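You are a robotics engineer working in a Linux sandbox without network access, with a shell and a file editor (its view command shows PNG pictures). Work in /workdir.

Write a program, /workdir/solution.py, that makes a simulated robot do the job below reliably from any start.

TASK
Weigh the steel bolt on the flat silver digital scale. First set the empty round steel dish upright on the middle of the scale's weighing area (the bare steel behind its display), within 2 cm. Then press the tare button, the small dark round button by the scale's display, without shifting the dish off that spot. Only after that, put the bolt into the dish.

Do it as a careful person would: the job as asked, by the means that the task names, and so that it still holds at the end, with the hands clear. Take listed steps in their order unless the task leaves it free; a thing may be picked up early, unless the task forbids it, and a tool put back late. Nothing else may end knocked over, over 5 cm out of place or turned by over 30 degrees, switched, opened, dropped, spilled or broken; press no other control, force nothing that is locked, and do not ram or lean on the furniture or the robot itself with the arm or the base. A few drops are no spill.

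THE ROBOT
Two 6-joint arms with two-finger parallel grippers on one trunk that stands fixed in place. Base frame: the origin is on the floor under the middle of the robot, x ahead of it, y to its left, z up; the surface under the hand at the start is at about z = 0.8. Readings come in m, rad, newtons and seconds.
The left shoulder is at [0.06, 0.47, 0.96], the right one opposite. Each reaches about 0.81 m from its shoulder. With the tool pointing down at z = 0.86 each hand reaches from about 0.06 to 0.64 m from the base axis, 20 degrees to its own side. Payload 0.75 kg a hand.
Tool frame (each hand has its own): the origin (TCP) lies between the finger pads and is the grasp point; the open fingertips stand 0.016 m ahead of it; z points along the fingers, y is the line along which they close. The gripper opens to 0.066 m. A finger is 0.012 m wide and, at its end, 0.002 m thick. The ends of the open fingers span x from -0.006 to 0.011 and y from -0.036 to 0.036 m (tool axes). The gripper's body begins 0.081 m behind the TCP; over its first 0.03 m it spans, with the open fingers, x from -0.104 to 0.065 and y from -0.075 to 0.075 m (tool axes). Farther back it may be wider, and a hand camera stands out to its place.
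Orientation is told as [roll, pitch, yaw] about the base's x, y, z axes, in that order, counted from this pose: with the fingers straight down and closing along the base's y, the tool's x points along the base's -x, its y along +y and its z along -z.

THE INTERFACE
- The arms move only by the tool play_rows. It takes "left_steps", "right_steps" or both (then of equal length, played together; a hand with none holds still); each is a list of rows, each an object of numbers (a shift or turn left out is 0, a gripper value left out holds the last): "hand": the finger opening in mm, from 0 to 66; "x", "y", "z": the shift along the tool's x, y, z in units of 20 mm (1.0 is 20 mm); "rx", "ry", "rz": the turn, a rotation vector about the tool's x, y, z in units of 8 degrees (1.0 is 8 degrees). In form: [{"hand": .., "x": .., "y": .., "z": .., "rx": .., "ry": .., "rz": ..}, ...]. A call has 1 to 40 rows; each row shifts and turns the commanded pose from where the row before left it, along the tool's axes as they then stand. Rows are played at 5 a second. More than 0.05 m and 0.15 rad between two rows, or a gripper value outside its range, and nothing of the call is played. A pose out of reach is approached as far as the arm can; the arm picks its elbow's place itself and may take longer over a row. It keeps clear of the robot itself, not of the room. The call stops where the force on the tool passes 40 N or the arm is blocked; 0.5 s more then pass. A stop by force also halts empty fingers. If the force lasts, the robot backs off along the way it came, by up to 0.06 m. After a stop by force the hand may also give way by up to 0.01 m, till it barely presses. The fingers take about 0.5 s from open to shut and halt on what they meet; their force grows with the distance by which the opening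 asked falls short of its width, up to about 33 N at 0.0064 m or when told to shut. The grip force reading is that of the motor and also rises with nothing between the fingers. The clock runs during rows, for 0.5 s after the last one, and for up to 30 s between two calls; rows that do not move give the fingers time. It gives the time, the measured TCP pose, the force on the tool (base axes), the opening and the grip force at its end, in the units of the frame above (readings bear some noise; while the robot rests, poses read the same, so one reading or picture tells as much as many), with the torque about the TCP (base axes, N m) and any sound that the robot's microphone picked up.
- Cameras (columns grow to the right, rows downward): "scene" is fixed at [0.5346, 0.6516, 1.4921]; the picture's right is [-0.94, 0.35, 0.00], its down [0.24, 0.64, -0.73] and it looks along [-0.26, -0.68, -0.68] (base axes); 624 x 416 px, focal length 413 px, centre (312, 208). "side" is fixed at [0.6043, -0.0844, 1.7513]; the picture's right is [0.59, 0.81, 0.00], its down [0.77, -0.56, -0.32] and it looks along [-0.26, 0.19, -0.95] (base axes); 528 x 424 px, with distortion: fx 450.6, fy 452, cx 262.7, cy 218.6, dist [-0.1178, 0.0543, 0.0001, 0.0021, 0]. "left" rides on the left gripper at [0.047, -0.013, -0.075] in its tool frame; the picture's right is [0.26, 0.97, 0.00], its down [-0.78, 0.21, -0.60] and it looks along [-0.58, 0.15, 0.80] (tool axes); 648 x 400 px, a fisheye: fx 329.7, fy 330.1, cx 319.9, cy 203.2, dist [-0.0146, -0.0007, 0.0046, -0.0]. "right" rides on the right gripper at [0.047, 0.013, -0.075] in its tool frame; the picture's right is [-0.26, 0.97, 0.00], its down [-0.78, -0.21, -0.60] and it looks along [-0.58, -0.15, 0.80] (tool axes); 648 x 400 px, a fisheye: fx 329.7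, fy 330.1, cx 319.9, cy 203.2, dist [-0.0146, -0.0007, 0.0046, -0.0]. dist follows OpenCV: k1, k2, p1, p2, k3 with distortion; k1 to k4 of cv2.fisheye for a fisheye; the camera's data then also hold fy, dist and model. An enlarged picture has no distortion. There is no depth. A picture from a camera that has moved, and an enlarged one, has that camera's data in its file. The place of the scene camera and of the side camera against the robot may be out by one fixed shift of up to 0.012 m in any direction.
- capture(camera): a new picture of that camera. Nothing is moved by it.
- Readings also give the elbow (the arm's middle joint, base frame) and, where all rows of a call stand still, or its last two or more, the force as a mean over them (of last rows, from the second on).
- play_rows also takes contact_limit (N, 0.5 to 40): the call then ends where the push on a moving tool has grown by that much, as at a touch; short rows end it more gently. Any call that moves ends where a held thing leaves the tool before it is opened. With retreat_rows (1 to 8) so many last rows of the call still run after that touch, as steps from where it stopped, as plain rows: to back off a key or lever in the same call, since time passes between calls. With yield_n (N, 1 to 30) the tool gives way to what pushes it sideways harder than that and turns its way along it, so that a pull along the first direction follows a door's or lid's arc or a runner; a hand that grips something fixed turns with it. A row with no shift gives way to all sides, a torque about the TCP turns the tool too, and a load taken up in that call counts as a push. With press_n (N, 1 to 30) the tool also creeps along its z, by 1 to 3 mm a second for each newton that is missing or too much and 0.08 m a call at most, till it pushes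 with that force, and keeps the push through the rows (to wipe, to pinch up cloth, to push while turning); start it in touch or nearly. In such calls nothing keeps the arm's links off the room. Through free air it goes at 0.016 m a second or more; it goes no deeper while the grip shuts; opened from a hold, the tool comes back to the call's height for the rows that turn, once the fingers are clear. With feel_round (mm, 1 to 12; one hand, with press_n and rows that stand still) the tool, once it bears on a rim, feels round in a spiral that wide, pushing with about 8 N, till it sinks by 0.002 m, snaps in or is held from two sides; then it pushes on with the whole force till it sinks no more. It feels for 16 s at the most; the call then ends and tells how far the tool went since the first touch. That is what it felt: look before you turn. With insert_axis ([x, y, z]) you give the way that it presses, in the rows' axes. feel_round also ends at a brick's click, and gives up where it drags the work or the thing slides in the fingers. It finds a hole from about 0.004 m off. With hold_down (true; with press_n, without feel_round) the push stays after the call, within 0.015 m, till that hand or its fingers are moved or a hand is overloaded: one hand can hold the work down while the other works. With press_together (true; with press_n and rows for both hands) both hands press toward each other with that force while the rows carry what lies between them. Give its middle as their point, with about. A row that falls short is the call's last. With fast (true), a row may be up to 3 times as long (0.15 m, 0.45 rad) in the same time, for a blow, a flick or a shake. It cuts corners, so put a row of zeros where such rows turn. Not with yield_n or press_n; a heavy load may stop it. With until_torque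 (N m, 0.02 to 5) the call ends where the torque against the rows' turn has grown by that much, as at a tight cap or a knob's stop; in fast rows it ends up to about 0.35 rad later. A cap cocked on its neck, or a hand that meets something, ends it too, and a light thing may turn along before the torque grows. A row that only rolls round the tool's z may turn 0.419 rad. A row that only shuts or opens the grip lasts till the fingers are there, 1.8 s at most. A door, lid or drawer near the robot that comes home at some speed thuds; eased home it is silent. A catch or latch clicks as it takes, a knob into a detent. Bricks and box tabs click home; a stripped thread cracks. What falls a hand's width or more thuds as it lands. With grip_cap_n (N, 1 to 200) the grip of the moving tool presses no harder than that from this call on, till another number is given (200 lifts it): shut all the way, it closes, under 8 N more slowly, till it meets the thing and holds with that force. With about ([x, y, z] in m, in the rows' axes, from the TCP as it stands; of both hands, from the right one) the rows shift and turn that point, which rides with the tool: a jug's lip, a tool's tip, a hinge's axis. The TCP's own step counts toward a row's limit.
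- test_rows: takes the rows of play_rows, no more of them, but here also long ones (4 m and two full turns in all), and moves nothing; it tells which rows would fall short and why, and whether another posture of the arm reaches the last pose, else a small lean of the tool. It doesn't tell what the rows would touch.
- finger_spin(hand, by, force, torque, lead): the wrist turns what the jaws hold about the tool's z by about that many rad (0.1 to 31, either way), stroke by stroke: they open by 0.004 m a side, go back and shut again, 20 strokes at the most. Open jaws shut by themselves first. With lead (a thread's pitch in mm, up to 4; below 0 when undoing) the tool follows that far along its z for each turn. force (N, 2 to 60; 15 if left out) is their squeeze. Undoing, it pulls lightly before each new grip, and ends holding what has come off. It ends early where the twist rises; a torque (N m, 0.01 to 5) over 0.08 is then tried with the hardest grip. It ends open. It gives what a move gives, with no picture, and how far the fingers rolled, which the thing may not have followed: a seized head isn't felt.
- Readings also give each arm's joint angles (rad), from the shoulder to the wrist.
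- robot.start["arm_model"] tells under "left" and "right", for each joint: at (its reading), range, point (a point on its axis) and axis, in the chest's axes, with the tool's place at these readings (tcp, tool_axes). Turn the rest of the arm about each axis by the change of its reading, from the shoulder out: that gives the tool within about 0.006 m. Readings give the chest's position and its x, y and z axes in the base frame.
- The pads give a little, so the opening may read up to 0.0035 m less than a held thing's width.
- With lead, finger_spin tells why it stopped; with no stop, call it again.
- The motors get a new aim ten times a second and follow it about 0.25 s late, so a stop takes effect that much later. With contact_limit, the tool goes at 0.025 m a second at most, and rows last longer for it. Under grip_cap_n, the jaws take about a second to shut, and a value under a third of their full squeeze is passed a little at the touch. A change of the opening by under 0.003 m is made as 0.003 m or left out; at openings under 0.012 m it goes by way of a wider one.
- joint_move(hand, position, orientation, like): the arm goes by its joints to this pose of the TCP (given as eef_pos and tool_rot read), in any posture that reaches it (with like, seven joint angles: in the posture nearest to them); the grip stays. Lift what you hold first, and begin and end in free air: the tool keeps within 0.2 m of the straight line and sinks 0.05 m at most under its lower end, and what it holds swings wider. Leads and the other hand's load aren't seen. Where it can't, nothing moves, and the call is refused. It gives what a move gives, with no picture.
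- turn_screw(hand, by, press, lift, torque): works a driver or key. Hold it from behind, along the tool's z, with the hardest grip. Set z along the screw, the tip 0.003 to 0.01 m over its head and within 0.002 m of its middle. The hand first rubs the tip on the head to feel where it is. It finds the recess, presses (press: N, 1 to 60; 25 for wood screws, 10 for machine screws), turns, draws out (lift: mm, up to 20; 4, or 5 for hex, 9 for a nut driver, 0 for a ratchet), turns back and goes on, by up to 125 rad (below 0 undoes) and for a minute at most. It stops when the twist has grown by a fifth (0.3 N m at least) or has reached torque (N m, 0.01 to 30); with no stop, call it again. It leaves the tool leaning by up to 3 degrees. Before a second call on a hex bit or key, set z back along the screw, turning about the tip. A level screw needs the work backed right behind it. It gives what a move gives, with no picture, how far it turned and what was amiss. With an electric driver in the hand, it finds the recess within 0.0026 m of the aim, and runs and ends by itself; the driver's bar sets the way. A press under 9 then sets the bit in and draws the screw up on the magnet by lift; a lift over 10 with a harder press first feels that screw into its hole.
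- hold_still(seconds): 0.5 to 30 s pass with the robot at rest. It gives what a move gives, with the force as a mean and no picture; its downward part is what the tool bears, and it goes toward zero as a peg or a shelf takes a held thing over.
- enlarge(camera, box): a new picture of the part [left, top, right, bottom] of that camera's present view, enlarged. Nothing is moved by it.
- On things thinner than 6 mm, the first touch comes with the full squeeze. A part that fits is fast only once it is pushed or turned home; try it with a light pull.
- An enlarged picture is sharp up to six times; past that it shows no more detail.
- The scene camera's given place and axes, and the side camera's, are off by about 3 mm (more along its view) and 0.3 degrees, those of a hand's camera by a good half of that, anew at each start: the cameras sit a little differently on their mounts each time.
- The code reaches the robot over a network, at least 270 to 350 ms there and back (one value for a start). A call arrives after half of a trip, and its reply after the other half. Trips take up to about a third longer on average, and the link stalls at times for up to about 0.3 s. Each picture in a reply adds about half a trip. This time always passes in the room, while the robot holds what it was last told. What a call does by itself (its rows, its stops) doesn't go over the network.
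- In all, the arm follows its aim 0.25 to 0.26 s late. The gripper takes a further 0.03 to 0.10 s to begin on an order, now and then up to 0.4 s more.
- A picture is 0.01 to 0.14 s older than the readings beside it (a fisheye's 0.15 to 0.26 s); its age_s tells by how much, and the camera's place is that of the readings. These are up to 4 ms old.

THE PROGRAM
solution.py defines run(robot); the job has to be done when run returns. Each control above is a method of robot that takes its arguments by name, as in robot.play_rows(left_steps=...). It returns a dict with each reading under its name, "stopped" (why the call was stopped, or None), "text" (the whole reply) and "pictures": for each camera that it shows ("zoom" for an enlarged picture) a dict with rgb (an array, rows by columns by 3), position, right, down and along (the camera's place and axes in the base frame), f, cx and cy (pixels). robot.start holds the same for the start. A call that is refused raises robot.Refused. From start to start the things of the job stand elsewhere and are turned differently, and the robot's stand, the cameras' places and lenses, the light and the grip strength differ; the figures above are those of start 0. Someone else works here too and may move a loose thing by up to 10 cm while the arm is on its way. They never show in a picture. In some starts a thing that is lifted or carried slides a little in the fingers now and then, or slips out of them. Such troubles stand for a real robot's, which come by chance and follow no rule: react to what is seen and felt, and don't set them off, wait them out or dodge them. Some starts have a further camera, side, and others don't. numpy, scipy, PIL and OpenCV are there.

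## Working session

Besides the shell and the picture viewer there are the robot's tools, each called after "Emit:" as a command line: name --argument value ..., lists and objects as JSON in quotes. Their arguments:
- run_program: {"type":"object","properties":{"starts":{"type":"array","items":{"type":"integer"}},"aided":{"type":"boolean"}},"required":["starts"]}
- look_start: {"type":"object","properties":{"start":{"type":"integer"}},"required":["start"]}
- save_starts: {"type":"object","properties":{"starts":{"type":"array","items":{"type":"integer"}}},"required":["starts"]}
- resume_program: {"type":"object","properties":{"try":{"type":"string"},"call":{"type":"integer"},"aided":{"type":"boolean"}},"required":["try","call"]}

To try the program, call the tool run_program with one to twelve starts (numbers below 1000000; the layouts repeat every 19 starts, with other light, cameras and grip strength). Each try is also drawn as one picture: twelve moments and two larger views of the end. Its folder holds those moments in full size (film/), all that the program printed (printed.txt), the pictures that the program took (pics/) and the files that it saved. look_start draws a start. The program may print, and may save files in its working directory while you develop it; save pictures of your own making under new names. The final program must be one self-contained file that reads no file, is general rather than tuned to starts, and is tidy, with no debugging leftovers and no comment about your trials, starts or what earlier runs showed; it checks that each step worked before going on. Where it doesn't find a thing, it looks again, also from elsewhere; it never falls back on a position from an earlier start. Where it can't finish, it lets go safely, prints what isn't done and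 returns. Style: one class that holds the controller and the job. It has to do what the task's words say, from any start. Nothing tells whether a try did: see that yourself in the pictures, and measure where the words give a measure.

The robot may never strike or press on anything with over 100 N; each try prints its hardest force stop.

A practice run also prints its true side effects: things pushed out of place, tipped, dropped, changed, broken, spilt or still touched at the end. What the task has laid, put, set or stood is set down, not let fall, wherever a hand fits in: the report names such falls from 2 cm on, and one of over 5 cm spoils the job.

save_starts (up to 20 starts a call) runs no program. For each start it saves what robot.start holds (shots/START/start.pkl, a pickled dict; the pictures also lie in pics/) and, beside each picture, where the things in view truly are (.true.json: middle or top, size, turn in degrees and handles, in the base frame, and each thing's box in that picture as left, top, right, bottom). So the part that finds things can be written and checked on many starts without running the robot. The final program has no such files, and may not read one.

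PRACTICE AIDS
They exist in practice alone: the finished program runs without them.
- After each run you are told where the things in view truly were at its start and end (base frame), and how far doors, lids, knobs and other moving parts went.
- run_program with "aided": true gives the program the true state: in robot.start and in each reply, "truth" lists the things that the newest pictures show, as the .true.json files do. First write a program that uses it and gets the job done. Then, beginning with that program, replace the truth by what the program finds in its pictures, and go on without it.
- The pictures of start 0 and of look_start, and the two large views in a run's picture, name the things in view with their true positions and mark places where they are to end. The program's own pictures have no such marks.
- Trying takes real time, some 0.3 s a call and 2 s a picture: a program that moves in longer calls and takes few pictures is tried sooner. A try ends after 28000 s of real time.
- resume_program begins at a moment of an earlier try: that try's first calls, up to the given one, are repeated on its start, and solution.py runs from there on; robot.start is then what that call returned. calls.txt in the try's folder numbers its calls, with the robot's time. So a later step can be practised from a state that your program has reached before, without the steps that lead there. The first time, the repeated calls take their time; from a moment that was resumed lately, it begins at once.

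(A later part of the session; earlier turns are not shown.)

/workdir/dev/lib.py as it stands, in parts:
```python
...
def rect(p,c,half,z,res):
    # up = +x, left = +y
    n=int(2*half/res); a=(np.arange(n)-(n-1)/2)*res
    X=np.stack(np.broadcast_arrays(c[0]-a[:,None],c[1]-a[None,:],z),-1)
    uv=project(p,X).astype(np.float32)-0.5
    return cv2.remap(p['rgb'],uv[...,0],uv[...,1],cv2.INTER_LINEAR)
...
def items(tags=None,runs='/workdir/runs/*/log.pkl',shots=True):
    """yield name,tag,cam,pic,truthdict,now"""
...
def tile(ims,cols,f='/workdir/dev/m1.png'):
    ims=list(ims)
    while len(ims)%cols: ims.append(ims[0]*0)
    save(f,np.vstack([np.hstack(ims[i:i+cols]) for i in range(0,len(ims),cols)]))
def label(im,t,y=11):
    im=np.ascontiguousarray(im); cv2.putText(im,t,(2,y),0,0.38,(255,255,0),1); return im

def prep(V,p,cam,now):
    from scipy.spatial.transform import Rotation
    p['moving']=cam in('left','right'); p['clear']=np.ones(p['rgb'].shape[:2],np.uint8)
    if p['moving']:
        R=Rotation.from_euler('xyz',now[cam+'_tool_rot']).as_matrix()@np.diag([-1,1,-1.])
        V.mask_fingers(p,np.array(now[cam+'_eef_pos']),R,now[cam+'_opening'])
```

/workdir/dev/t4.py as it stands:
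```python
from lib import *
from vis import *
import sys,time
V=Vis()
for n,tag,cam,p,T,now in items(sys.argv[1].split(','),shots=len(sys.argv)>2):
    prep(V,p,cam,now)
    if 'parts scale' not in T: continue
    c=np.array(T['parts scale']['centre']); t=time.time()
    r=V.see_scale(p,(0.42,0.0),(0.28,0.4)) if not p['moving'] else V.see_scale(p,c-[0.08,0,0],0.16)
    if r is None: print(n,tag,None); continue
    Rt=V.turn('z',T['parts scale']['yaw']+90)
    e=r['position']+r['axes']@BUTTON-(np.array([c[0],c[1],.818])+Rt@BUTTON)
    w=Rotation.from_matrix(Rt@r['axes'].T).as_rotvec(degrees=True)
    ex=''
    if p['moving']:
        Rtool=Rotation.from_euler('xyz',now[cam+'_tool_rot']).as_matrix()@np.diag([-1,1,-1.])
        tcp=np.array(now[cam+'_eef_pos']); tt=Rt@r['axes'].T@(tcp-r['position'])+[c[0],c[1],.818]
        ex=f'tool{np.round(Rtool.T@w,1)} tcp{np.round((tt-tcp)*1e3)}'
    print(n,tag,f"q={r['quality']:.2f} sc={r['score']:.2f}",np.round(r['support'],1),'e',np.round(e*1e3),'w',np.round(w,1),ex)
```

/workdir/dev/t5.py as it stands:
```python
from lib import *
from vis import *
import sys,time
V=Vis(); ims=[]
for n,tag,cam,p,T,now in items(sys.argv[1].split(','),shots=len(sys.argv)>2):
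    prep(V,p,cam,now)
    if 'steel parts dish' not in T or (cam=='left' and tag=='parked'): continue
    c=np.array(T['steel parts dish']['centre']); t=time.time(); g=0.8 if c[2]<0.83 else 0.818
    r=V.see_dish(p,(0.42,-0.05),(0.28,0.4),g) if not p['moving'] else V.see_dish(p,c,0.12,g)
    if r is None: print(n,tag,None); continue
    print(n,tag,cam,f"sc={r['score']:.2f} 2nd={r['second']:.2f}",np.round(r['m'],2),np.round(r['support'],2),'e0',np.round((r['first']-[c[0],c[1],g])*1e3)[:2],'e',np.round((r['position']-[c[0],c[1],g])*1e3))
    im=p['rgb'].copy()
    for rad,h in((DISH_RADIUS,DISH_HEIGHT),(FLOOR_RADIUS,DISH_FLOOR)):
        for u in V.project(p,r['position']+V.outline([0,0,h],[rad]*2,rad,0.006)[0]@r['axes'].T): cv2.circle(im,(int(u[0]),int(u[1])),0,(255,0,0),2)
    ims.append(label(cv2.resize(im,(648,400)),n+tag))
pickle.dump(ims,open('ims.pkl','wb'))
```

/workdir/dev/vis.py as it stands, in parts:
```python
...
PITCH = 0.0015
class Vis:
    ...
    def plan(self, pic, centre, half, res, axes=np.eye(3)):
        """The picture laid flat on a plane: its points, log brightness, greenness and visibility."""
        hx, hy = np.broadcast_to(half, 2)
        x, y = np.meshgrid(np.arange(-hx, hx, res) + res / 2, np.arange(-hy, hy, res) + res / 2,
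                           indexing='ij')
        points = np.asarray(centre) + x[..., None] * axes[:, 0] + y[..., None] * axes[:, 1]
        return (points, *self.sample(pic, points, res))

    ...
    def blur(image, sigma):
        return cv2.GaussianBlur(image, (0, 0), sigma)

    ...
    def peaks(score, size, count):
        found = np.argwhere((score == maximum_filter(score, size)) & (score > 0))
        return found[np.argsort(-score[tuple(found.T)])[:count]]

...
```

View /workdir/dev/m1.png

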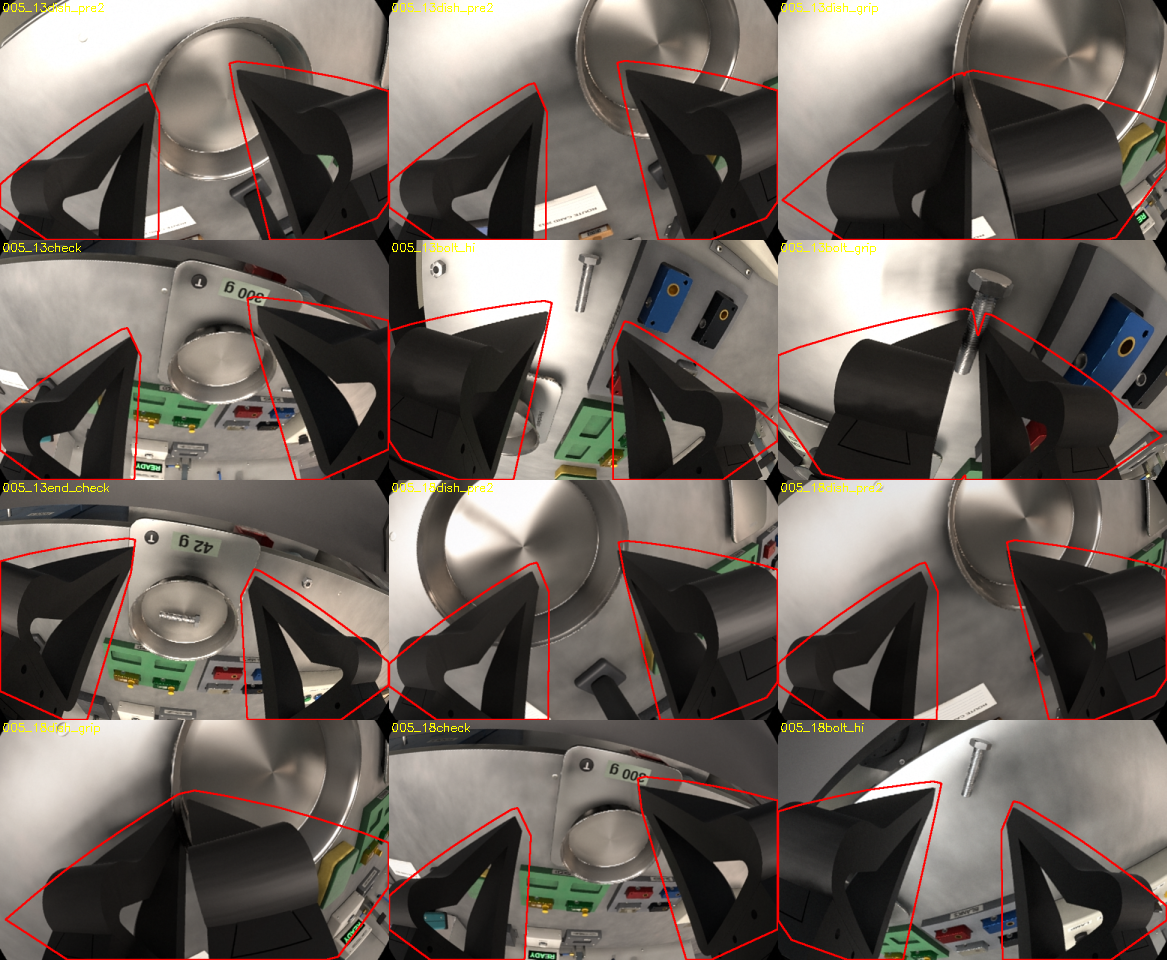

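```bash
cd /workdir/dev && python3 - <<'E'
from lib import *
ims=[]
for n,tag,cam,p,T,now in items(['scene','z_bolt','bolt_far']):
    c=T['bolt']['centre']
    ims.append(label(rect(p,c,0.075,0.8085,0.001),n+tag))
tile(ims,8)
E
```

```text
(no output)
```

View /workdir/dev/m1.png

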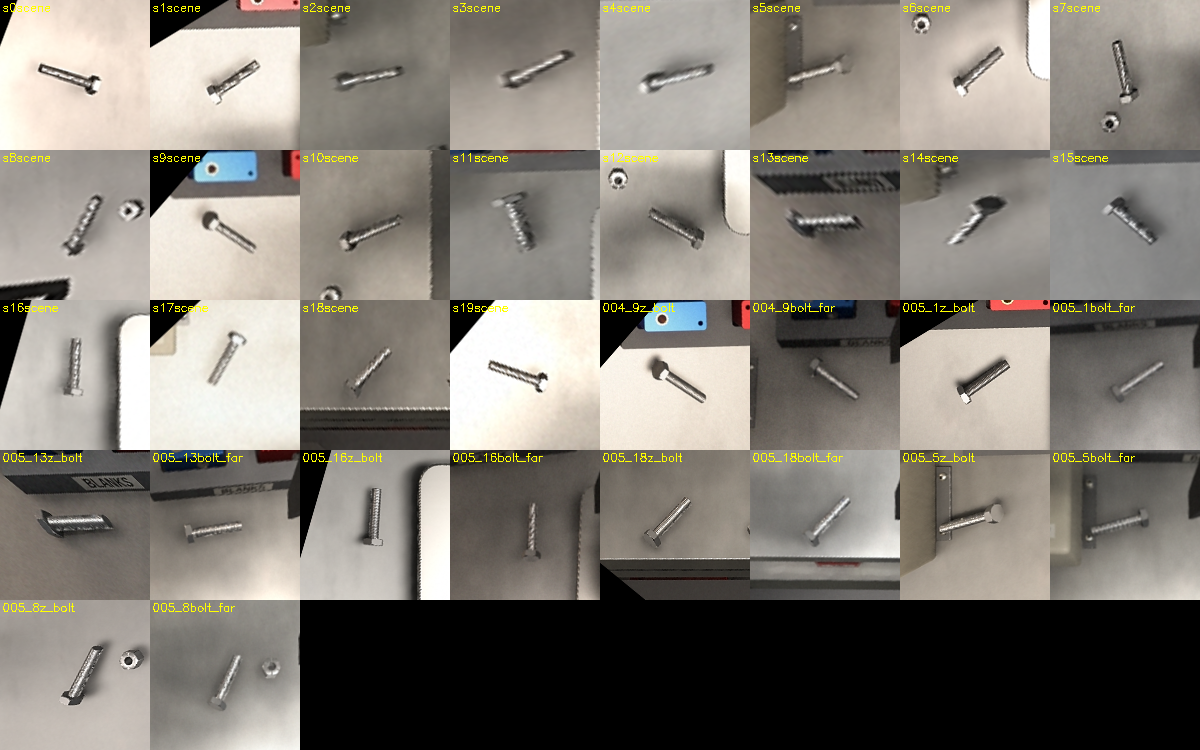

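```bash
cd /workdir/dev && python3 - <<'E'
from lib import *
ims=[]
for n,tag,cam,p,T,now in items(['bolt_hiz','bolt_hi','z_bolt'],shots=False,runs='/workdir/runs/005*/log.pkl'):
    c=T['bolt']['centre']
    ims.append(label(rect(p,c,0.04,0.8085,0.0004),n+tag+f" {1000*np.linalg.norm(p['position']-c)/p['f']:.2f}mm/px"))
tile(ims,6)
E
```

```text
(no output)
```

View /workdir/dev/m1.png

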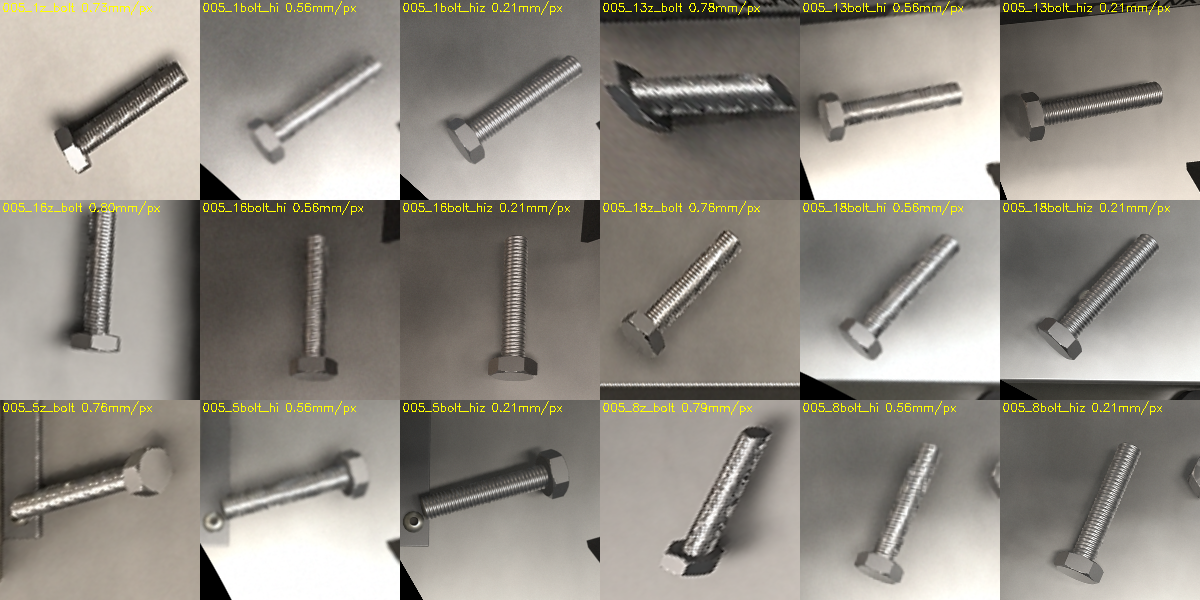

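```bash
cd /workdir
for s in 1 13 16 5; do echo == $s; grep -E "^(down|lower|press|ease|btn|lift|carry)" runs/005_start$s/printed.txt | sed 's/rlag=\[[^]]*\]//; s/t=[0-9.]*//; s/g=[0-9.]*//' | cut -c1-150; done
```

```text
== 1
down        p=[ 0.4175 -0.2711  0.8332] la[-2.5 -1.1  2.2]  F=[-11.0, -6.3, 4.8] op=0.0449 g=0.0 None []
lift        p=[ 0.4141 -0.2728  0.8811] la[ -5.9  -2.8 -14.9]  F=[-1.4, -1.5, -14.6] op=0.0025 g=33.2 None []
carry       p=[ 0.4549 -0.0233  0.8851] la[-1.1 -3.3 -2.9]  F=[-15.6, -20.8, -3.2] op=0.0025 g=32.6 None []
lower       p=[ 0.457  -0.0211  0.8653] la[ 1.  -1.1  8.3]  F=[3.1, 2.5, 6.1] op=0.0025 g=32.5 None []
lower       p=[ 0.4593 -0.021   0.8604] la[ 3.3 -1.  11.4]  F=[0.3, -1.8, 8.9] op=0.0027 g=33.0 None []
lower       p=[ 0.4617 -0.0215  0.8552] la[ 5.7 -1.5 14.2]  F=[5.6, 1.7, 10.6] op=0.0031 g=32.8 None []
btn         p=[ 0.3238 -0.0218  0.9682] la[  1.8  -1.8 -12.8]  F=[-3.6, -7.2, -7.9] op=0.0659 g=0.0 None []
btn         p=[ 0.3515 -0.0063  0.9052] la[-0.5 -1.3  4.2]  F=[-2.4, -4.1, 2.3] op=0.0 g=24.4 None []
btn         p=[ 0.3524 -0.0047  0.8621] la[0.4 0.3 6.1]  F=[0.8, 2.0, 5.2] op=0.0 g=24.5 None []
press       p=[ 0.3534 -0.0038  0.8341] la[ 1.4  1.2 16.1]  F=[4.6, 7.5, 18.1] op=0.0 g=24.6 None ['heard: click']
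btn         p=[ 0.3503 -0.0094  0.8823] la[ -1.7  -4.4 -18.7]  F=[-1.5, -3.4, -8.9] op=0.0 g=24.5 None []
down        p=[0.5228 0.2021 0.8212] la[ 1.8 -2.9  7.2]  F=[4.0, -2.8, 4.9] op=0.04 g=0.0 None []
down        p=[0.5232 0.202  0.817 ] la[ 2.2 -3.   9. ]  F=[2.7, -1.9, 10.2] op=0.04 g=0.1 None []
down        p=[0.5237 0.2019 0.8167] la[ 2.7 -3.1 14.7]  F=[11.2, -5.9, 19.0] op=0.0405 g=1.4 None []
ease        p=[0.523  0.202  0.8171] la[ 2.  -3.   4.1]  F=[-11.0, 5.4, 3.2] op=0.0399 g=0.0 None []
lift        p=[0.5171 0.206  0.8812] la[ -3.9   1.  -22.8]  F=[-0.9, -0.3, -8.6] op=0.0084 g=32.9 None []
carry       p=[0.4569 0.0507 0.9076] la[0.9 0.7 3.6]  F=[-24.8, 26.5, -5.8] op=0.0083 g=33.2 None []
down        p=[0.4577 0.0495 0.8544] la[ 1.7 -0.5  3.4]  F=[8.2, -7.9, 4.7] op=0.0083 g=33.6 None []
down        p=[0.4579 0.0496 0.8513] la[ 1.9 -0.4  6.3]  F=[3.2, -2.3, 6.9] op=0.0083 g=33.1 None []
down        p=[0.4592 0.0484 0.8504] la[ 3.2 -1.6 11.4]  F=[15.5, -17.0, 15.0] op=0.0083 g=32.9 None []
down        p=[0.4599 0.0477 0.8499] la[ 3.9 -2.3 16.9]  F=[16.6, -15.1, 18.0] op=0.0083 g=32.8 None []
== 13
down        p=[ 0.3399 -0.3384  0.8365] la[1.9 2.6 5.5]  F=[3.5, -0.4, 7.5] op=0.045 g=0.1 None []
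lift        p=[ 0.3316 -0.3414  0.886 ] la[ -6.4  -0.4 -10. ]  F=[-0.1, 1.3, -13.3] op=0.0023 g=32.9 None []
carry       p=[0.3205 0.0262 0.8864] la[-0.5 -3.8 -1.6]  F=[-12.0, -22.4, -4.4] op=0.0023 g=32.7 None []
lower       p=[0.3229 0.0294 0.8643] la[ 1.9 -0.6  7.3]  F=[1.7, 3.2, 6.5] op=0.0023 g=32.5 None []
lower       p=[0.3238 0.0309 0.8613] la[ 2.8  0.9 12.3]  F=[2.8, 0.8, 8.6] op=0.0025 g=32.8 None []
lower       p=[0.3253 0.0305 0.8547] la[ 4.3  0.5 13.7]  F=[2.7, 2.3, 9.7] op=0.003 g=33.6 None []
btn         p=[0.1881 0.0268 0.9623] la[  1.1  -3.2 -18.7]  F=[0.6, -2.7, -9.1] op=0.066 g=0.0 None []
btn         p=[0.2168 0.0445 0.9072] la[-0.2 -0.5  6.2]  F=[-1.6, -0.8, 3.6] op=0.0 g=25.6 None []
btn         p=[0.2169 0.0453 0.863 ] la[-0.1  0.3  7. ]  F=[0.8, 3.9, 6.7] op=0.0 g=25.0 None []
press       p=[0.2179 0.0467 0.8356] la[ 0.9  1.7 17.6]  F=[-0.3, 3.3, 21.8] op=0.0 g=25.6 None ['heard: click']
btn         p=[0.2164 0.0402 0.8818] la[ -0.6  -4.8 -19.2]  F=[-1.2, -2.0, -8.1] op=0.0 g=25.7 None []
down        p=[0.4032 0.2984 0.8189] la[ 2.2 -2.6  4.9]  F=[-0.5, 0.0, 6.0] op=0.04 g=0.0 None []
down        p=[0.4039 0.2983 0.8175] la[ 2.9 -2.7  9.5]  F=[0.0, 1.6, 15.3] op=0.0403 g=0.5 None []
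down        p=[0.4044 0.2984 0.8175] la[ 3.4 -2.6 15.5]  F=[-4.1, 2.5, 29.5] op=0.0411 g=3.7 None []
ease        p=[0.4036 0.2984 0.8174] la[ 2.6 -2.6  4.4]  F=[-2.2, 2.6, 6.0] op=0.0399 g=0.1 None []
lift        p=[0.3972 0.3014 0.8923] la[ -3.8   0.4 -11.7]  F=[2.0, 1.0, -10.5] op=0.0083 g=32.6 None []
carry       p=[0.3219 0.1013 0.9073] la[0.9 1.3 3.3]  F=[-9.0, 15.4, -2.1] op=0.0083 g=32.9 None []
down        p=[0.3237 0.0979 0.8581] la[ 2.7 -2.1  7.1]  F=[1.4, -0.8, 5.7] op=0.0083 g=32.7 None []
down        p=[0.3237 0.0977 0.852 ] la[ 2.7 -2.3  7. ]  F=[0.8, -1.2, 5.6] op=0.0083 g=33.1 None []
down        p=[0.3239 0.0971 0.8494] la[ 2.9 -2.9 10.4]  F=[1.1, -2.1, 9.0] op=0.0083 g=33.0 None []
down        p=[0.3247 0.0964 0.849 ] la[ 3.7 -3.6 16. ]  F=[2.6, -1.7, 21.1] op=0.0083 g=32.9 None []
== 16
down        p=[ 0.4844 -0.3389  0.834 ] la[-2.6  0.1  3. ]  F=[-11.3, -2.8, 5.9] op=0.045 g=0.2 None []
lift        p=[ 0.4804 -0.3399  0.8776] la[ -6.6  -0.9 -18.4]  F=[0.0, -0.4, -14.5] op=0.0024 g=33.1 None []
carry       p=[ 0.4396 -0.0236  0.8872] la[-0.4 -3.6 -0.8]  F=[-12.9, -17.3, -3.2] op=0.0025 g=32.9 None []
lower       p=[ 0.4421 -0.0201  0.8613] la[ 2.1 -0.1  4.3]  F=[2.3, 1.9, 3.4] op=0.0025 g=33.2 None []
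lower       p=[ 0.4427 -0.0193  0.8563] la[2.7 0.7 7.3]  F=[2.0, 1.2, 5.6] op=0.0024 g=33.0 None []
lower       p=[ 0.4436 -0.019   0.8546] la[ 3.6  1.  13.6]  F=[0.2, -1.2, 10.3] op=0.0024 g=33.3 None []
btn         p=[ 0.3069 -0.0216  0.9849] la[ 0.9 -1.6  3.9]  F=[-8.8, -19.2, -6.4] op=0.066 g=0.0 None []
btn         p=[ 0.3362 -0.0059  0.9072] la[ 0.2 -0.9  6.2]  F=[-7.1, -10.5, 2.4] op=0.0 g=25.3 None []
btn         p=[ 0.3378 -0.0039  0.8632] la[1.8 1.1 7.2]  F=[0.4, 0.7, 4.1] op=0.0 g=25.8 None []
press       p=[ 0.3391 -0.002   0.836 ] la[ 3.1  3.  18. ]  F=[2.7, 5.4, 20.4] op=0.0 g=25.5 None ['heard: click']
btn         p=[ 0.3354 -0.0103  0.8739] la[ -0.6  -5.3 -27.1]  F=[1.5, 2.8, -13.9] op=0.0 g=26.0 None []
down        p=[0.4799 0.1714 0.8193] la[ 0.9 -2.6  5.3]  F=[1.5, -0.2, 4.9] op=0.04 g=0.1 None []
down        p=[0.4803 0.1708 0.8176] la[ 1.3 -3.2  9.6]  F=[1.2, -0.4, 10.9] op=0.0397 g=0.0 None []
down        p=[0.4806 0.1704 0.8174] la[ 1.6 -3.6 15.4]  F=[-1.2, 2.4, 18.5] op=0.0392 g=0.1 None []
ease        p=[0.4805 0.1707 0.8176] la[ 1.5 -3.3  4.6]  F=[0.8, -0.2, 5.3] op=0.0397 g=0.0 None []
lift        p=[0.4754 0.1742 0.8854] la[ -3.6   0.2 -18.6]  F=[0.0, -0.5, -8.0] op=0.0083 g=33.2 None []
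carry       p=[0.4413 0.0502 0.9069] la[1.3 0.2 2.9]  F=[-18.6, 22.0, -4.8] op=0.0083 g=32.9 None []
down        p=[0.4412 0.0491 0.8578] la[ 1.2 -0.9  6.8]  F=[3.2, -2.4, 5.4] op=0.0083 g=33.1 None []
down        p=[0.4409 0.0491 0.8518] la[ 0.9 -0.9  6.8]  F=[3.1, -2.0, 5.0] op=0.0083 g=33.0 None []
down        p=[0.4415 0.0482 0.8494] la[ 1.5 -1.8 10.4]  F=[1.5, -1.5, 9.9] op=0.0083 g=32.3 None []
down        p=[0.4423 0.0475 0.8491] la[ 2.3 -2.5 16.1]  F=[5.1, -5.1, 15.3] op=0.0083 g=33.2 None []
== 5
down        p=[ 0.4184 -0.2964  0.8341] la[-1.6 -0.4  3.1]  F=[-9.5, -4.4, 5.3] op=0.0451 g=0.1 None []
lift        p=[ 0.415  -0.2967  0.881 ] la[ -5.   -0.7 -15. ]  F=[0.3, 2.2, -13.8] op=0.0038 g=31.1 None []
carry       p=[ 0.5314 -0.0729  0.8845] la[-0.6 -2.9 -3.5]  F=[-16.6, -14.5, -2.2] op=0.0041 g=30.7 None []
lower       p=[ 0.5339 -0.0716  0.8587] la[ 1.9 -1.6  1.7]  F=[1.5, 2.2, 3.0] op=0.0041 g=31.3 None []
lower       p=[ 0.534  -0.0713  0.8526] la[ 2.  -1.3  3.6]  F=[1.8, 2.1, 3.8] op=0.0038 g=31.2 None []
lower       p=[ 0.5354 -0.0704  0.8517] la[ 3.4 -0.4 10.7]  F=[-0.6, -0.6, 10.9] op=0.0038 g=31.4 None []
btn         p=[ 0.3994 -0.0716  0.967 ] la[  1.4  -1.6 -14. ]  F=[-0.5, -1.2, -6.1] op=0.066 g=0.2 None []
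btn         p=[ 0.4277 -0.0569  0.904 ] la[-0.3 -1.9  3. ]  F=[-14.0, -15.3, 0.3] op=0.0 g=24.4 None []
btn         p=[ 0.4298 -0.0543  0.8622] la[1.8 0.7 6.2]  F=[1.3, 2.2, 5.3] op=0.0 g=23.8 None []
press       p=[ 0.4319 -0.0525  0.8337] la[ 3.9  2.5 15.7]  F=[-0.8, -1.3, 13.4] op=0.0 g=24.1 None ['heard: click']
btn         p=[ 0.4265 -0.0585  0.8798] la[ -1.5  -3.5 -21.2]  F=[0.7, 0.4, -8.1] op=0.0 g=24.1 None []
down        p=[0.5844 0.2603 0.821 ] la[ 1.4 -1.7  6. ]  F=[4.3, -2.1, 5.3] op=0.0401 g=0.1 None []
down        p=[0.5847 0.26   0.8163] la[ 1.7 -2.   7.3]  F=[4.2, -1.6, 8.4] op=0.0398 g=0.0 None []
down        p=[0.5852 0.2601 0.8161] la[ 2.2 -1.9 13.1]  F=[1.5, -0.6, 14.7] op=0.0391 g=0.0 None []
ease        p=[0.5846 0.26   0.8162] la[ 1.6 -2.   2.2]  F=[-0.4, 0.6, 4.8] op=0.0401 g=0.0 None []
lift        p=[0.5788 0.2618 0.8816] la[ -4.2  -0.2 -23.4]  F=[-1.4, 0.2, -8.4] op=0.0084 g=31.3 None []
carry       p=[0.5644 0.1642 0.9107] la[ 32.4 164.2   6.7]  F=[-5.2, 3.5, 0.4] op=0.0084 g=31.3 None []
down        p=[0.562  0.1647 0.8458] la[ 30.  164.7  -5.2]  F=[16.3, -9.4, 2.2] op=0.0084 g=30.7 None []
down        p=[0.5616 0.1648 0.8405] la[ 29.6 164.8  -4.5]  F=[15.9, -9.4, 1.9] op=0.0084 g=30.6 None []
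down        p=[0.5623 0.1644 0.8369] la[ 30.3 164.4  -2.1]  F=[6.8, -4.5, 2.5] op=0.0084 g=30.4 None []
down        p=[0.563  0.1638 0.8346] la[ 31.  163.8   1.6]  F=[9.8, -4.5, 3.8] op=0.0084 g=31.2 None []
```

```bash
cd /workdir/dev && cat >> vis.py <<'E'

    @staticmethod
    def patch_mean(image, res, yaw, along, across):
        """The mean over a rectangle (ranges along and across the direction yaw) about each pixel."""
        reach = int(np.hypot(np.abs(along).max(), np.abs(across).max()) / res) + 1
        x, y = np.mgrid[-reach:reach + 1, -reach:reach + 1] * res
        offsets = (x + 1j * y) * np.exp(-1j * yaw)
        kernel = 1.0
        for values, (low, high) in ((offsets.real, along), (offsets.imag, across)):
            kernel = kernel * np.clip(np.minimum(values - low, high - values) / res + 0.5, 0, 1)
        return cv2.filter2D(image, -1, kernel / kernel.sum(), borderType=cv2.BORDER_CONSTANT)

    def see_strips(self, pic, centre, half, count):
        """Places that look like a bolt from afar, the likeliest first: busy strips on plain ground."""
        res = 0.0015
        points, light, _, seen = self.plan(pic, centre, half, res)
        slope = np.hypot(*np.gradient(light))
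        busy = (slope ** 2 / (slope ** 2 + G0 ** 2) * seen).astype(np.float32)
        score = np.zeros_like(busy)
        for yaw in np.arange(12) * np.pi / 12:
            core = np.min([self.patch_mean(busy, res, yaw, (a, a + 0.018), (-0.006, 0.006))
                           for a in (-0.027, -0.009, 0.009)], 0)
            flanks = [self.patch_mean(busy, res, yaw, (-0.025, 0.025), (a, a + 0.008)) for a in (-0.022, 0.014)]
            ends = [self.patch_mean(busy, res, yaw, (a, a + 0.012), (-0.006, 0.006)) for a in (-0.050, 0.038)]
            score = np.maximum(score, core - 0.7 * np.sum(flanks, 0) - 0.5 * np.sum(ends, 0))
        return [(points[tuple(spot)], score[tuple(spot)]) for spot in self.peaks(score, 31, count)]

    def see_thread(self, pic, centre, half):
        """The middle and direction of the bolt's thread in an enlarged picture, or None."""
        res, shrink = 0.00025, 4
        points, light, _, seen = self.plan(pic, centre, half, res)
        gx, gy = np.gradient(light)
        power = self.blur(gx * gx + gy * gy, 6) + 0.01 ** 2
        best = None
        for yaw in np.arange(36) * np.pi / 36:
            phase = (points @ [np.cos(yaw), np.sin(yaw), 0] * 2 * np.pi / PITCH).astype(np.float32)
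            slope = (gx * np.cos(yaw) + gy * np.sin(yaw)) * seen
            waves = sum(self.blur((slope * wave(phase)).astype(np.float32), 4) ** 2 for wave in (np.cos, np.sin))
            purity = (2 * waves / power)[::shrink, ::shrink]
            score = self.patch_mean(np.sqrt(purity), res * shrink, yaw, (-0.026, 0.026), (-0.0055, 0.0055))
            spot = np.unravel_index(np.argmax(score), score.shape)
            if best is None or score[spot] > best[0]:
                best = score[spot], points[::shrink, ::shrink][spot], yaw
        return best
G0=0.03
E
cat > t7.py <<'E'
from lib import *
import vis; from vis import *
import sys,time
V=Vis(); vis.G0=float(sys.argv[2])
out=[]
for n,tag,cam,p,T,now in items(sys.argv[1].split(',')):
    prep(V,p,cam,now)
    c=np.array(T['bolt']['centre']); t=time.time()
    r=V.see_strips(p,(0.42,0.05,0.8085),(0.28,0.45),6) if not p['moving'] else V.see_strips(p,c,0.14,4)
    d=[np.linalg.norm(q[:2]-c[:2]) for q,_ in r]; k=[i for i,x in enumerate(d) if x<0.025]
    out.append(f"{n} {tag} rank={k[0] if k else None} {r[k[0]][1] if k else 0:.2f} best other {max([s for i,(q,s) in enumerate(r) if i not in k]+[0]):.2f}")
for i in range(0,len(out),2): print(' | '.join(out[i:i+2]))
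E
time python3 t7.py scene,bolt_far,bolt_hi 0.03
cat > t8.py <<'E'
from lib import *
import vis; from vis import *
import sys,time
V=Vis()
for n,tag,cam,p,T,now in items(sys.argv[1].split(','),shots=False):
    prep(V,p,cam,now)
    c=np.array(T['bolt']['centre']); t=time.time()
    s,q,y=V.see_thread(p,c,0.06); dt=time.time()-t
    o=max(V.see_thread(p,c+d,0.04)[0] for d in([0.075,0,0],[-0.075,0,0],[0,.075,0],[0,-.075,0]))
    print(n,tag,f'{s:.2f} other {o:.2f}',np.round((q-c)*1e3),round((np.degrees(y)-T['bolt']['yaw']+90)%180-90),f'{dt:.1f}s')
E
python3 t8.py bolt_hiz,bolt_lo,z_bolt
```

```text
s0 scene rank=0 0.82 best other 0.55 | s1 scene rank=0 0.75 best other 0.54
s2 scene rank=0 0.66 best other 0.34 | s3 scene rank=3 0.43 best other 0.57
s4 scene rank=0 0.48 best other 0.41 | s5 scene rank=None 0.00 best other 0.40
s6 scene rank=1 0.60 best other 0.77 | s7 scene rank=0 0.51 best other 0.43
s8 scene rank=0 0.64 best other 0.51 | s9 scene rank=0 0.65 best other 0.42
s10 scene rank=3 0.33 best other 0.36 | s11 scene rank=0 0.50 best other 0.45
s12 scene rank=None 0.00 best other 0.79 | s13 scene rank=0 0.39 best other 0.38
s14 scene rank=0 0.56 best other 0.48 | s15 scene rank=2 0.45 best other 0.46
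s16 scene rank=0 0.58 best other 0.57 | s17 scene rank=0 0.74 best other 0.43
s18 scene rank=1 0.47 best other 0.47 | s19 scene rank=0 0.86 best other 0.41
003_0 bolt_hi rank=0 0.75 best other 0.51 | 003_0 bolt_hi rank=0 0.57 best other 0.29
004_9 bolt_far rank=2 0.23 best other 0.57 | 004_9 bolt_hi rank=3 0.36 best other 0.61
005_1 bolt_far rank=0 0.35 best other 0.23 | 005_1 bolt_hi rank=1 0.36 best other 0.42
005_13 bolt_far rank=2 0.45 best other 0.56 | 005_13 bolt_hi rank=1 0.48 best other 0.62
005_16 bolt_far rank=0 0.47 best other 0.28 | 005_16 bolt_hi rank=0 0.42 best other 0.34
005_18 bolt_far rank=1 0.36 best other 0.63 | 005_18 bolt_hi rank=0 0.30 best other 0.22
005_5 bolt_far rank=None 0.00 best other 0.38 | 005_5 bolt_hi rank=2 0.49 best other 0.68
005_8 bolt_far rank=0 0.42 best other 0.29 | 005_8 bolt_hi rank=0 0.30 best other 0.10
003_0 bolt_lo 0.20 other 0.15 [2. 6. 0.] 5 0.2s
004_9 z_bolt 0.10 other 0.11 [-10.  -7.   0.] 5 0.2s
004_9 bolt_hiz 0.42 other 0.16 [-5. -4.  0.] 0 0.2s
004_9 bolt_lo 0.25 other 0.18 [-2. -1.  0.] -5 0.2s
005_1 z_bolt 0.37 other 0.14 [ -4. -11.   0.] 2 0.2s
005_1 bolt_hiz 0.44 other 0.15 [  1. -11.   0.] 7 0.2s
005_1 bolt_lo 0.18 other 0.16 [-5.  6.  0.] 12 0.2s
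005_13 z_bolt 0.18 other 0.20 [-2. 16.  0.] 39 0.2s
005_13 bolt_hiz 0.24 other 0.15 [-3.  5.  0.] 9 0.2s
005_13 bolt_lo 0.21 other 0.15 [-2.  8.  0.] 9 0.2s
005_16 z_bolt 0.35 other 0.10 [12.  1.  0.] 1 0.2s
005_16 bolt_hiz 0.45 other 0.14 [ 1. -6.  0.] 6 0.2s
005_16 bolt_lo 0.33 other 0.19 [-7. -2.  0.] 6 0.2s
005_18 z_bolt 0.40 other 0.13 [8. 2. 0.] -2 0.2s
005_18 bolt_hiz 0.35 other 0.11 [ 6. -5.  0.] 3 0.2s
005_18 bolt_lo 0.28 other 0.16 [-3.  2.  0.] 3 0.2s
005_5 z_bolt 0.10 other 0.11 [23.  3.  0.] -85 0.2s
005_5 bolt_hiz 0.34 other 0.11 [2. 7. 0.] 0 0.2s
005_5 bolt_lo 0.16 other 0.09 [-2. 19.  0.] -5 0.2s
005_8 z_bolt 0.16 other 0.10 [-6. -7.  0.] 16 0.2s
005_8 bolt_hiz 0.34 other 0.11 [-1. -3.  0.] 6 0.2s
005_8 bolt_lo 0.32 other 0.13 [-8.  2.  0.] 6 0.2s
real	0m17.374s
user	0m16.781s
sys	0m0.385s
```

```bash
cd /workdir/dev && cat > t9.py <<'E'
from lib import *
import vis; from vis import *
import sys
V=Vis(); ims=[]
for n,tag,cam,p,T,now in items(['scene']):
    if n not in sys.argv[1].split(','): continue
    prep(V,p,cam,now)
    im=rect(p,(0.42,0.05),0.45,0.8085,0.0015)
    for i,(q,s) in enumerate(V.see_strips(p,(0.42,0.05,0.8085),(0.28,0.45),6)):
        u=(int(300-(q[1]-0.05)/0.0015),int(300-(q[0]-0.42)/0.0015)); cv2.circle(im,u,22,(255,0,0),1); cv2.putText(im,f'{i}:{s:.2f}',(u[0]+20,u[1]),0,.4,(255,255,0),1)
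    ims.append(label(im[100:500],n))
tile(ims,2)
E
python3 t9.py s3,s5,s6,s10,s12,s15
```

```text
(no output)
```

View /workdir/dev/m1.png

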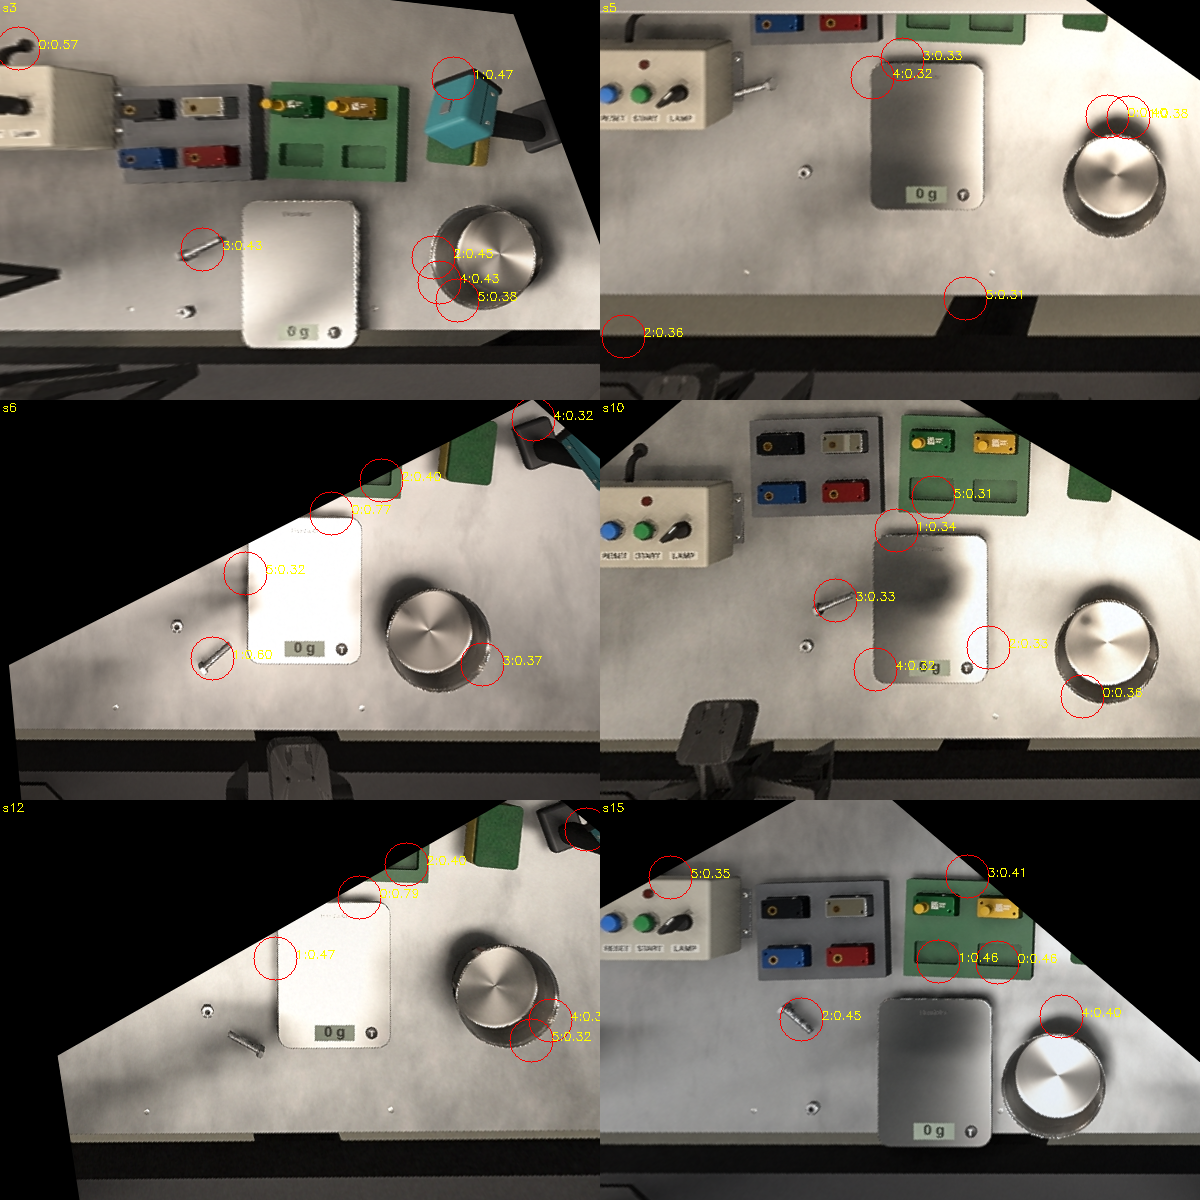

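```bash
cd /workdir/dev && python3 - <<'E'
s=open('vis.py').read()
a=s.index("        points, light, _, seen = self.plan(pic, centre, half, res)\n        slope = np.hypot"); b=s.index("        return [(points[tuple(spot)], score")
s=s[:a]+"""        points, light, green, seen = self.plan(pic, centre, half, res)
        ground = cv2.medianBlur((45 * light).astype(np.uint8), 25) / 45
        relief = cv2.morphologyEx(np.abs(light - ground), cv2.MORPH_CLOSE, np.ones((3, 3)))
        busy = np.where(seen, relief ** 2 / (relief ** 2 + G0 ** 2), 0.25)
        score = np.zeros_like(busy)
        for yaw in np.arange(12) * np.pi / 12:
            core = np.min([self.patch_mean(busy, res, yaw, (a, a + 0.017), (-0.0055, 0.0055))
                           for a in (-0.0255, -0.0085, 0.0085)], 0)
            flanks = [self.patch_mean(busy, res, yaw, (-0.025, 0.025), (a, a + 0.008)) for a in (-0.021, 0.013)]
            ends = [self.patch_mean(busy, res, yaw, (a, a + 0.012), (-0.006, 0.006)) for a in (-0.049, 0.037)]
            score = np.maximum(score, core - 0.6 * np.sum(flanks, 0) - 0.4 * np.sum(ends, 0))
        score -= 3 * self.blur(np.abs(green - np.median(green[seen])), 6)
"""+s[b:]
open('vis.py','w').write(s)
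E
for g in 0.07 0.12; do python3 t7.py scene,bolt_far,bolt_hi $g; echo; done
```

```text
s0 scene rank=0 0.74 best other 0.57 | s1 scene rank=0 0.75 best other 0.43
s2 scene rank=0 0.55 best other 0.52 | s3 scene rank=1 0.58 best other 0.67
s4 scene rank=0 0.67 best other 0.47 | s5 scene rank=4 0.38 best other 0.51
s6 scene rank=1 0.44 best other 0.55 | s7 scene rank=0 0.64 best other 0.45
s8 scene rank=0 0.69 best other 0.59 | s9 scene rank=0 0.51 best other 0.49
s10 scene rank=0 0.57 best other 0.48 | s11 scene rank=0 0.51 best other 0.49
s12 scene rank=1 0.51 best other 0.52 | s13 scene rank=0 0.51 best other 0.47
s14 scene rank=0 0.53 best other 0.50 | s15 scene rank=0 0.67 best other 0.66
s16 scene rank=None 0.00 best other 0.49 | s17 scene rank=0 0.75 best other 0.56
s18 scene rank=0 0.55 best other 0.53 | s19 scene rank=0 0.72 best other 0.51
003_0 bolt_hi rank=2 0.40 best other 0.50 | 003_0 bolt_hi rank=0 0.45 best other 0.04
004_9 bolt_far rank=2 0.42 best other 0.60 | 004_9 bolt_hi rank=1 0.16 best other 0.24
005_1 bolt_far rank=0 0.40 best other 0.20 | 005_1 bolt_hi rank=1 0.42 best other 0.42
005_13 bolt_far rank=1 0.55 best other 0.73 | 005_13 bolt_hi rank=1 0.30 best other 0.61
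005_16 bolt_far rank=0 0.45 best other 0.12 | 005_16 bolt_hi rank=0 0.42 best other 0.24
005_18 bolt_far rank=2 0.32 best other 0.37 | 005_18 bolt_hi rank=1 0.26 best other 0.52
005_5 bolt_far rank=1 0.28 best other 0.33 | 005_5 bolt_hi rank=0 0.34 best other 0.34
005_8 bolt_far rank=0 0.54 best other 0.27 | 005_8 bolt_hi rank=0 0.38 best other 0.09

s0 scene rank=0 0.79 best other 0.57 | s1 scene rank=0 0.82 best other 0.56
s2 scene rank=0 0.65 best other 0.58 | s3 scene rank=1 0.65 best other 0.78
s4 scene rank=0 0.69 best other 0.55 | s5 scene rank=2 0.57 best other 0.58
s6 scene rank=0 0.63 best other 0.60 | s7 scene rank=0 0.75 best other 0.55
s8 scene rank=0 0.75 best other 0.70 | s9 scene rank=0 0.57 best other 0.48
s10 scene rank=0 0.67 best other 0.60 | s11 scene rank=0 0.60 best other 0.57
s12 scene rank=0 0.66 best other 0.58 | s13 scene rank=0 0.65 best other 0.59
s14 scene rank=0 0.65 best other 0.56 | s15 scene rank=0 0.70 best other 0.67
s16 scene rank=3 0.54 best other 0.57 | s17 scene rank=0 0.74 best other 0.58
s18 scene rank=0 0.60 best other 0.57 | s19 scene rank=0 0.79 best other 0.60
003_0 bolt_hi rank=0 0.52 best other 0.52 | 003_0 bolt_hi rank=0 0.60 best other 0.04
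004_9 bolt_far rank=2 0.55 best other 0.68 | 004_9 bolt_hi rank=0 0.37 best other 0.26
005_1 bolt_far rank=0 0.44 best other 0.30 | 005_1 bolt_hi rank=1 0.48 best other 0.53
005_13 bolt_far rank=1 0.60 best other 0.78 | 005_13 bolt_hi rank=1 0.40 best other 0.61
005_16 bolt_far rank=0 0.54 best other 0.21 | 005_16 bolt_hi rank=0 0.53 best other 0.37
005_18 bolt_far rank=1 0.41 best other 0.47 | 005_18 bolt_hi rank=1 0.33 best other 0.67
005_5 bolt_far rank=2 0.36 best other 0.41 | 005_5 bolt_hi rank=0 0.52 best other 0.31
005_8 bolt_far rank=0 0.55 best other 0.18 | 005_8 bolt_hi rank=0 0.47 best other 0.06
```

```bash
cd /workdir/dev && sed -i 's/^G0=0.03/G0=0.14/' vis.py && python3 t9.py s3,s5,s8,s13,s16,s15
```

```text
(no output)
```

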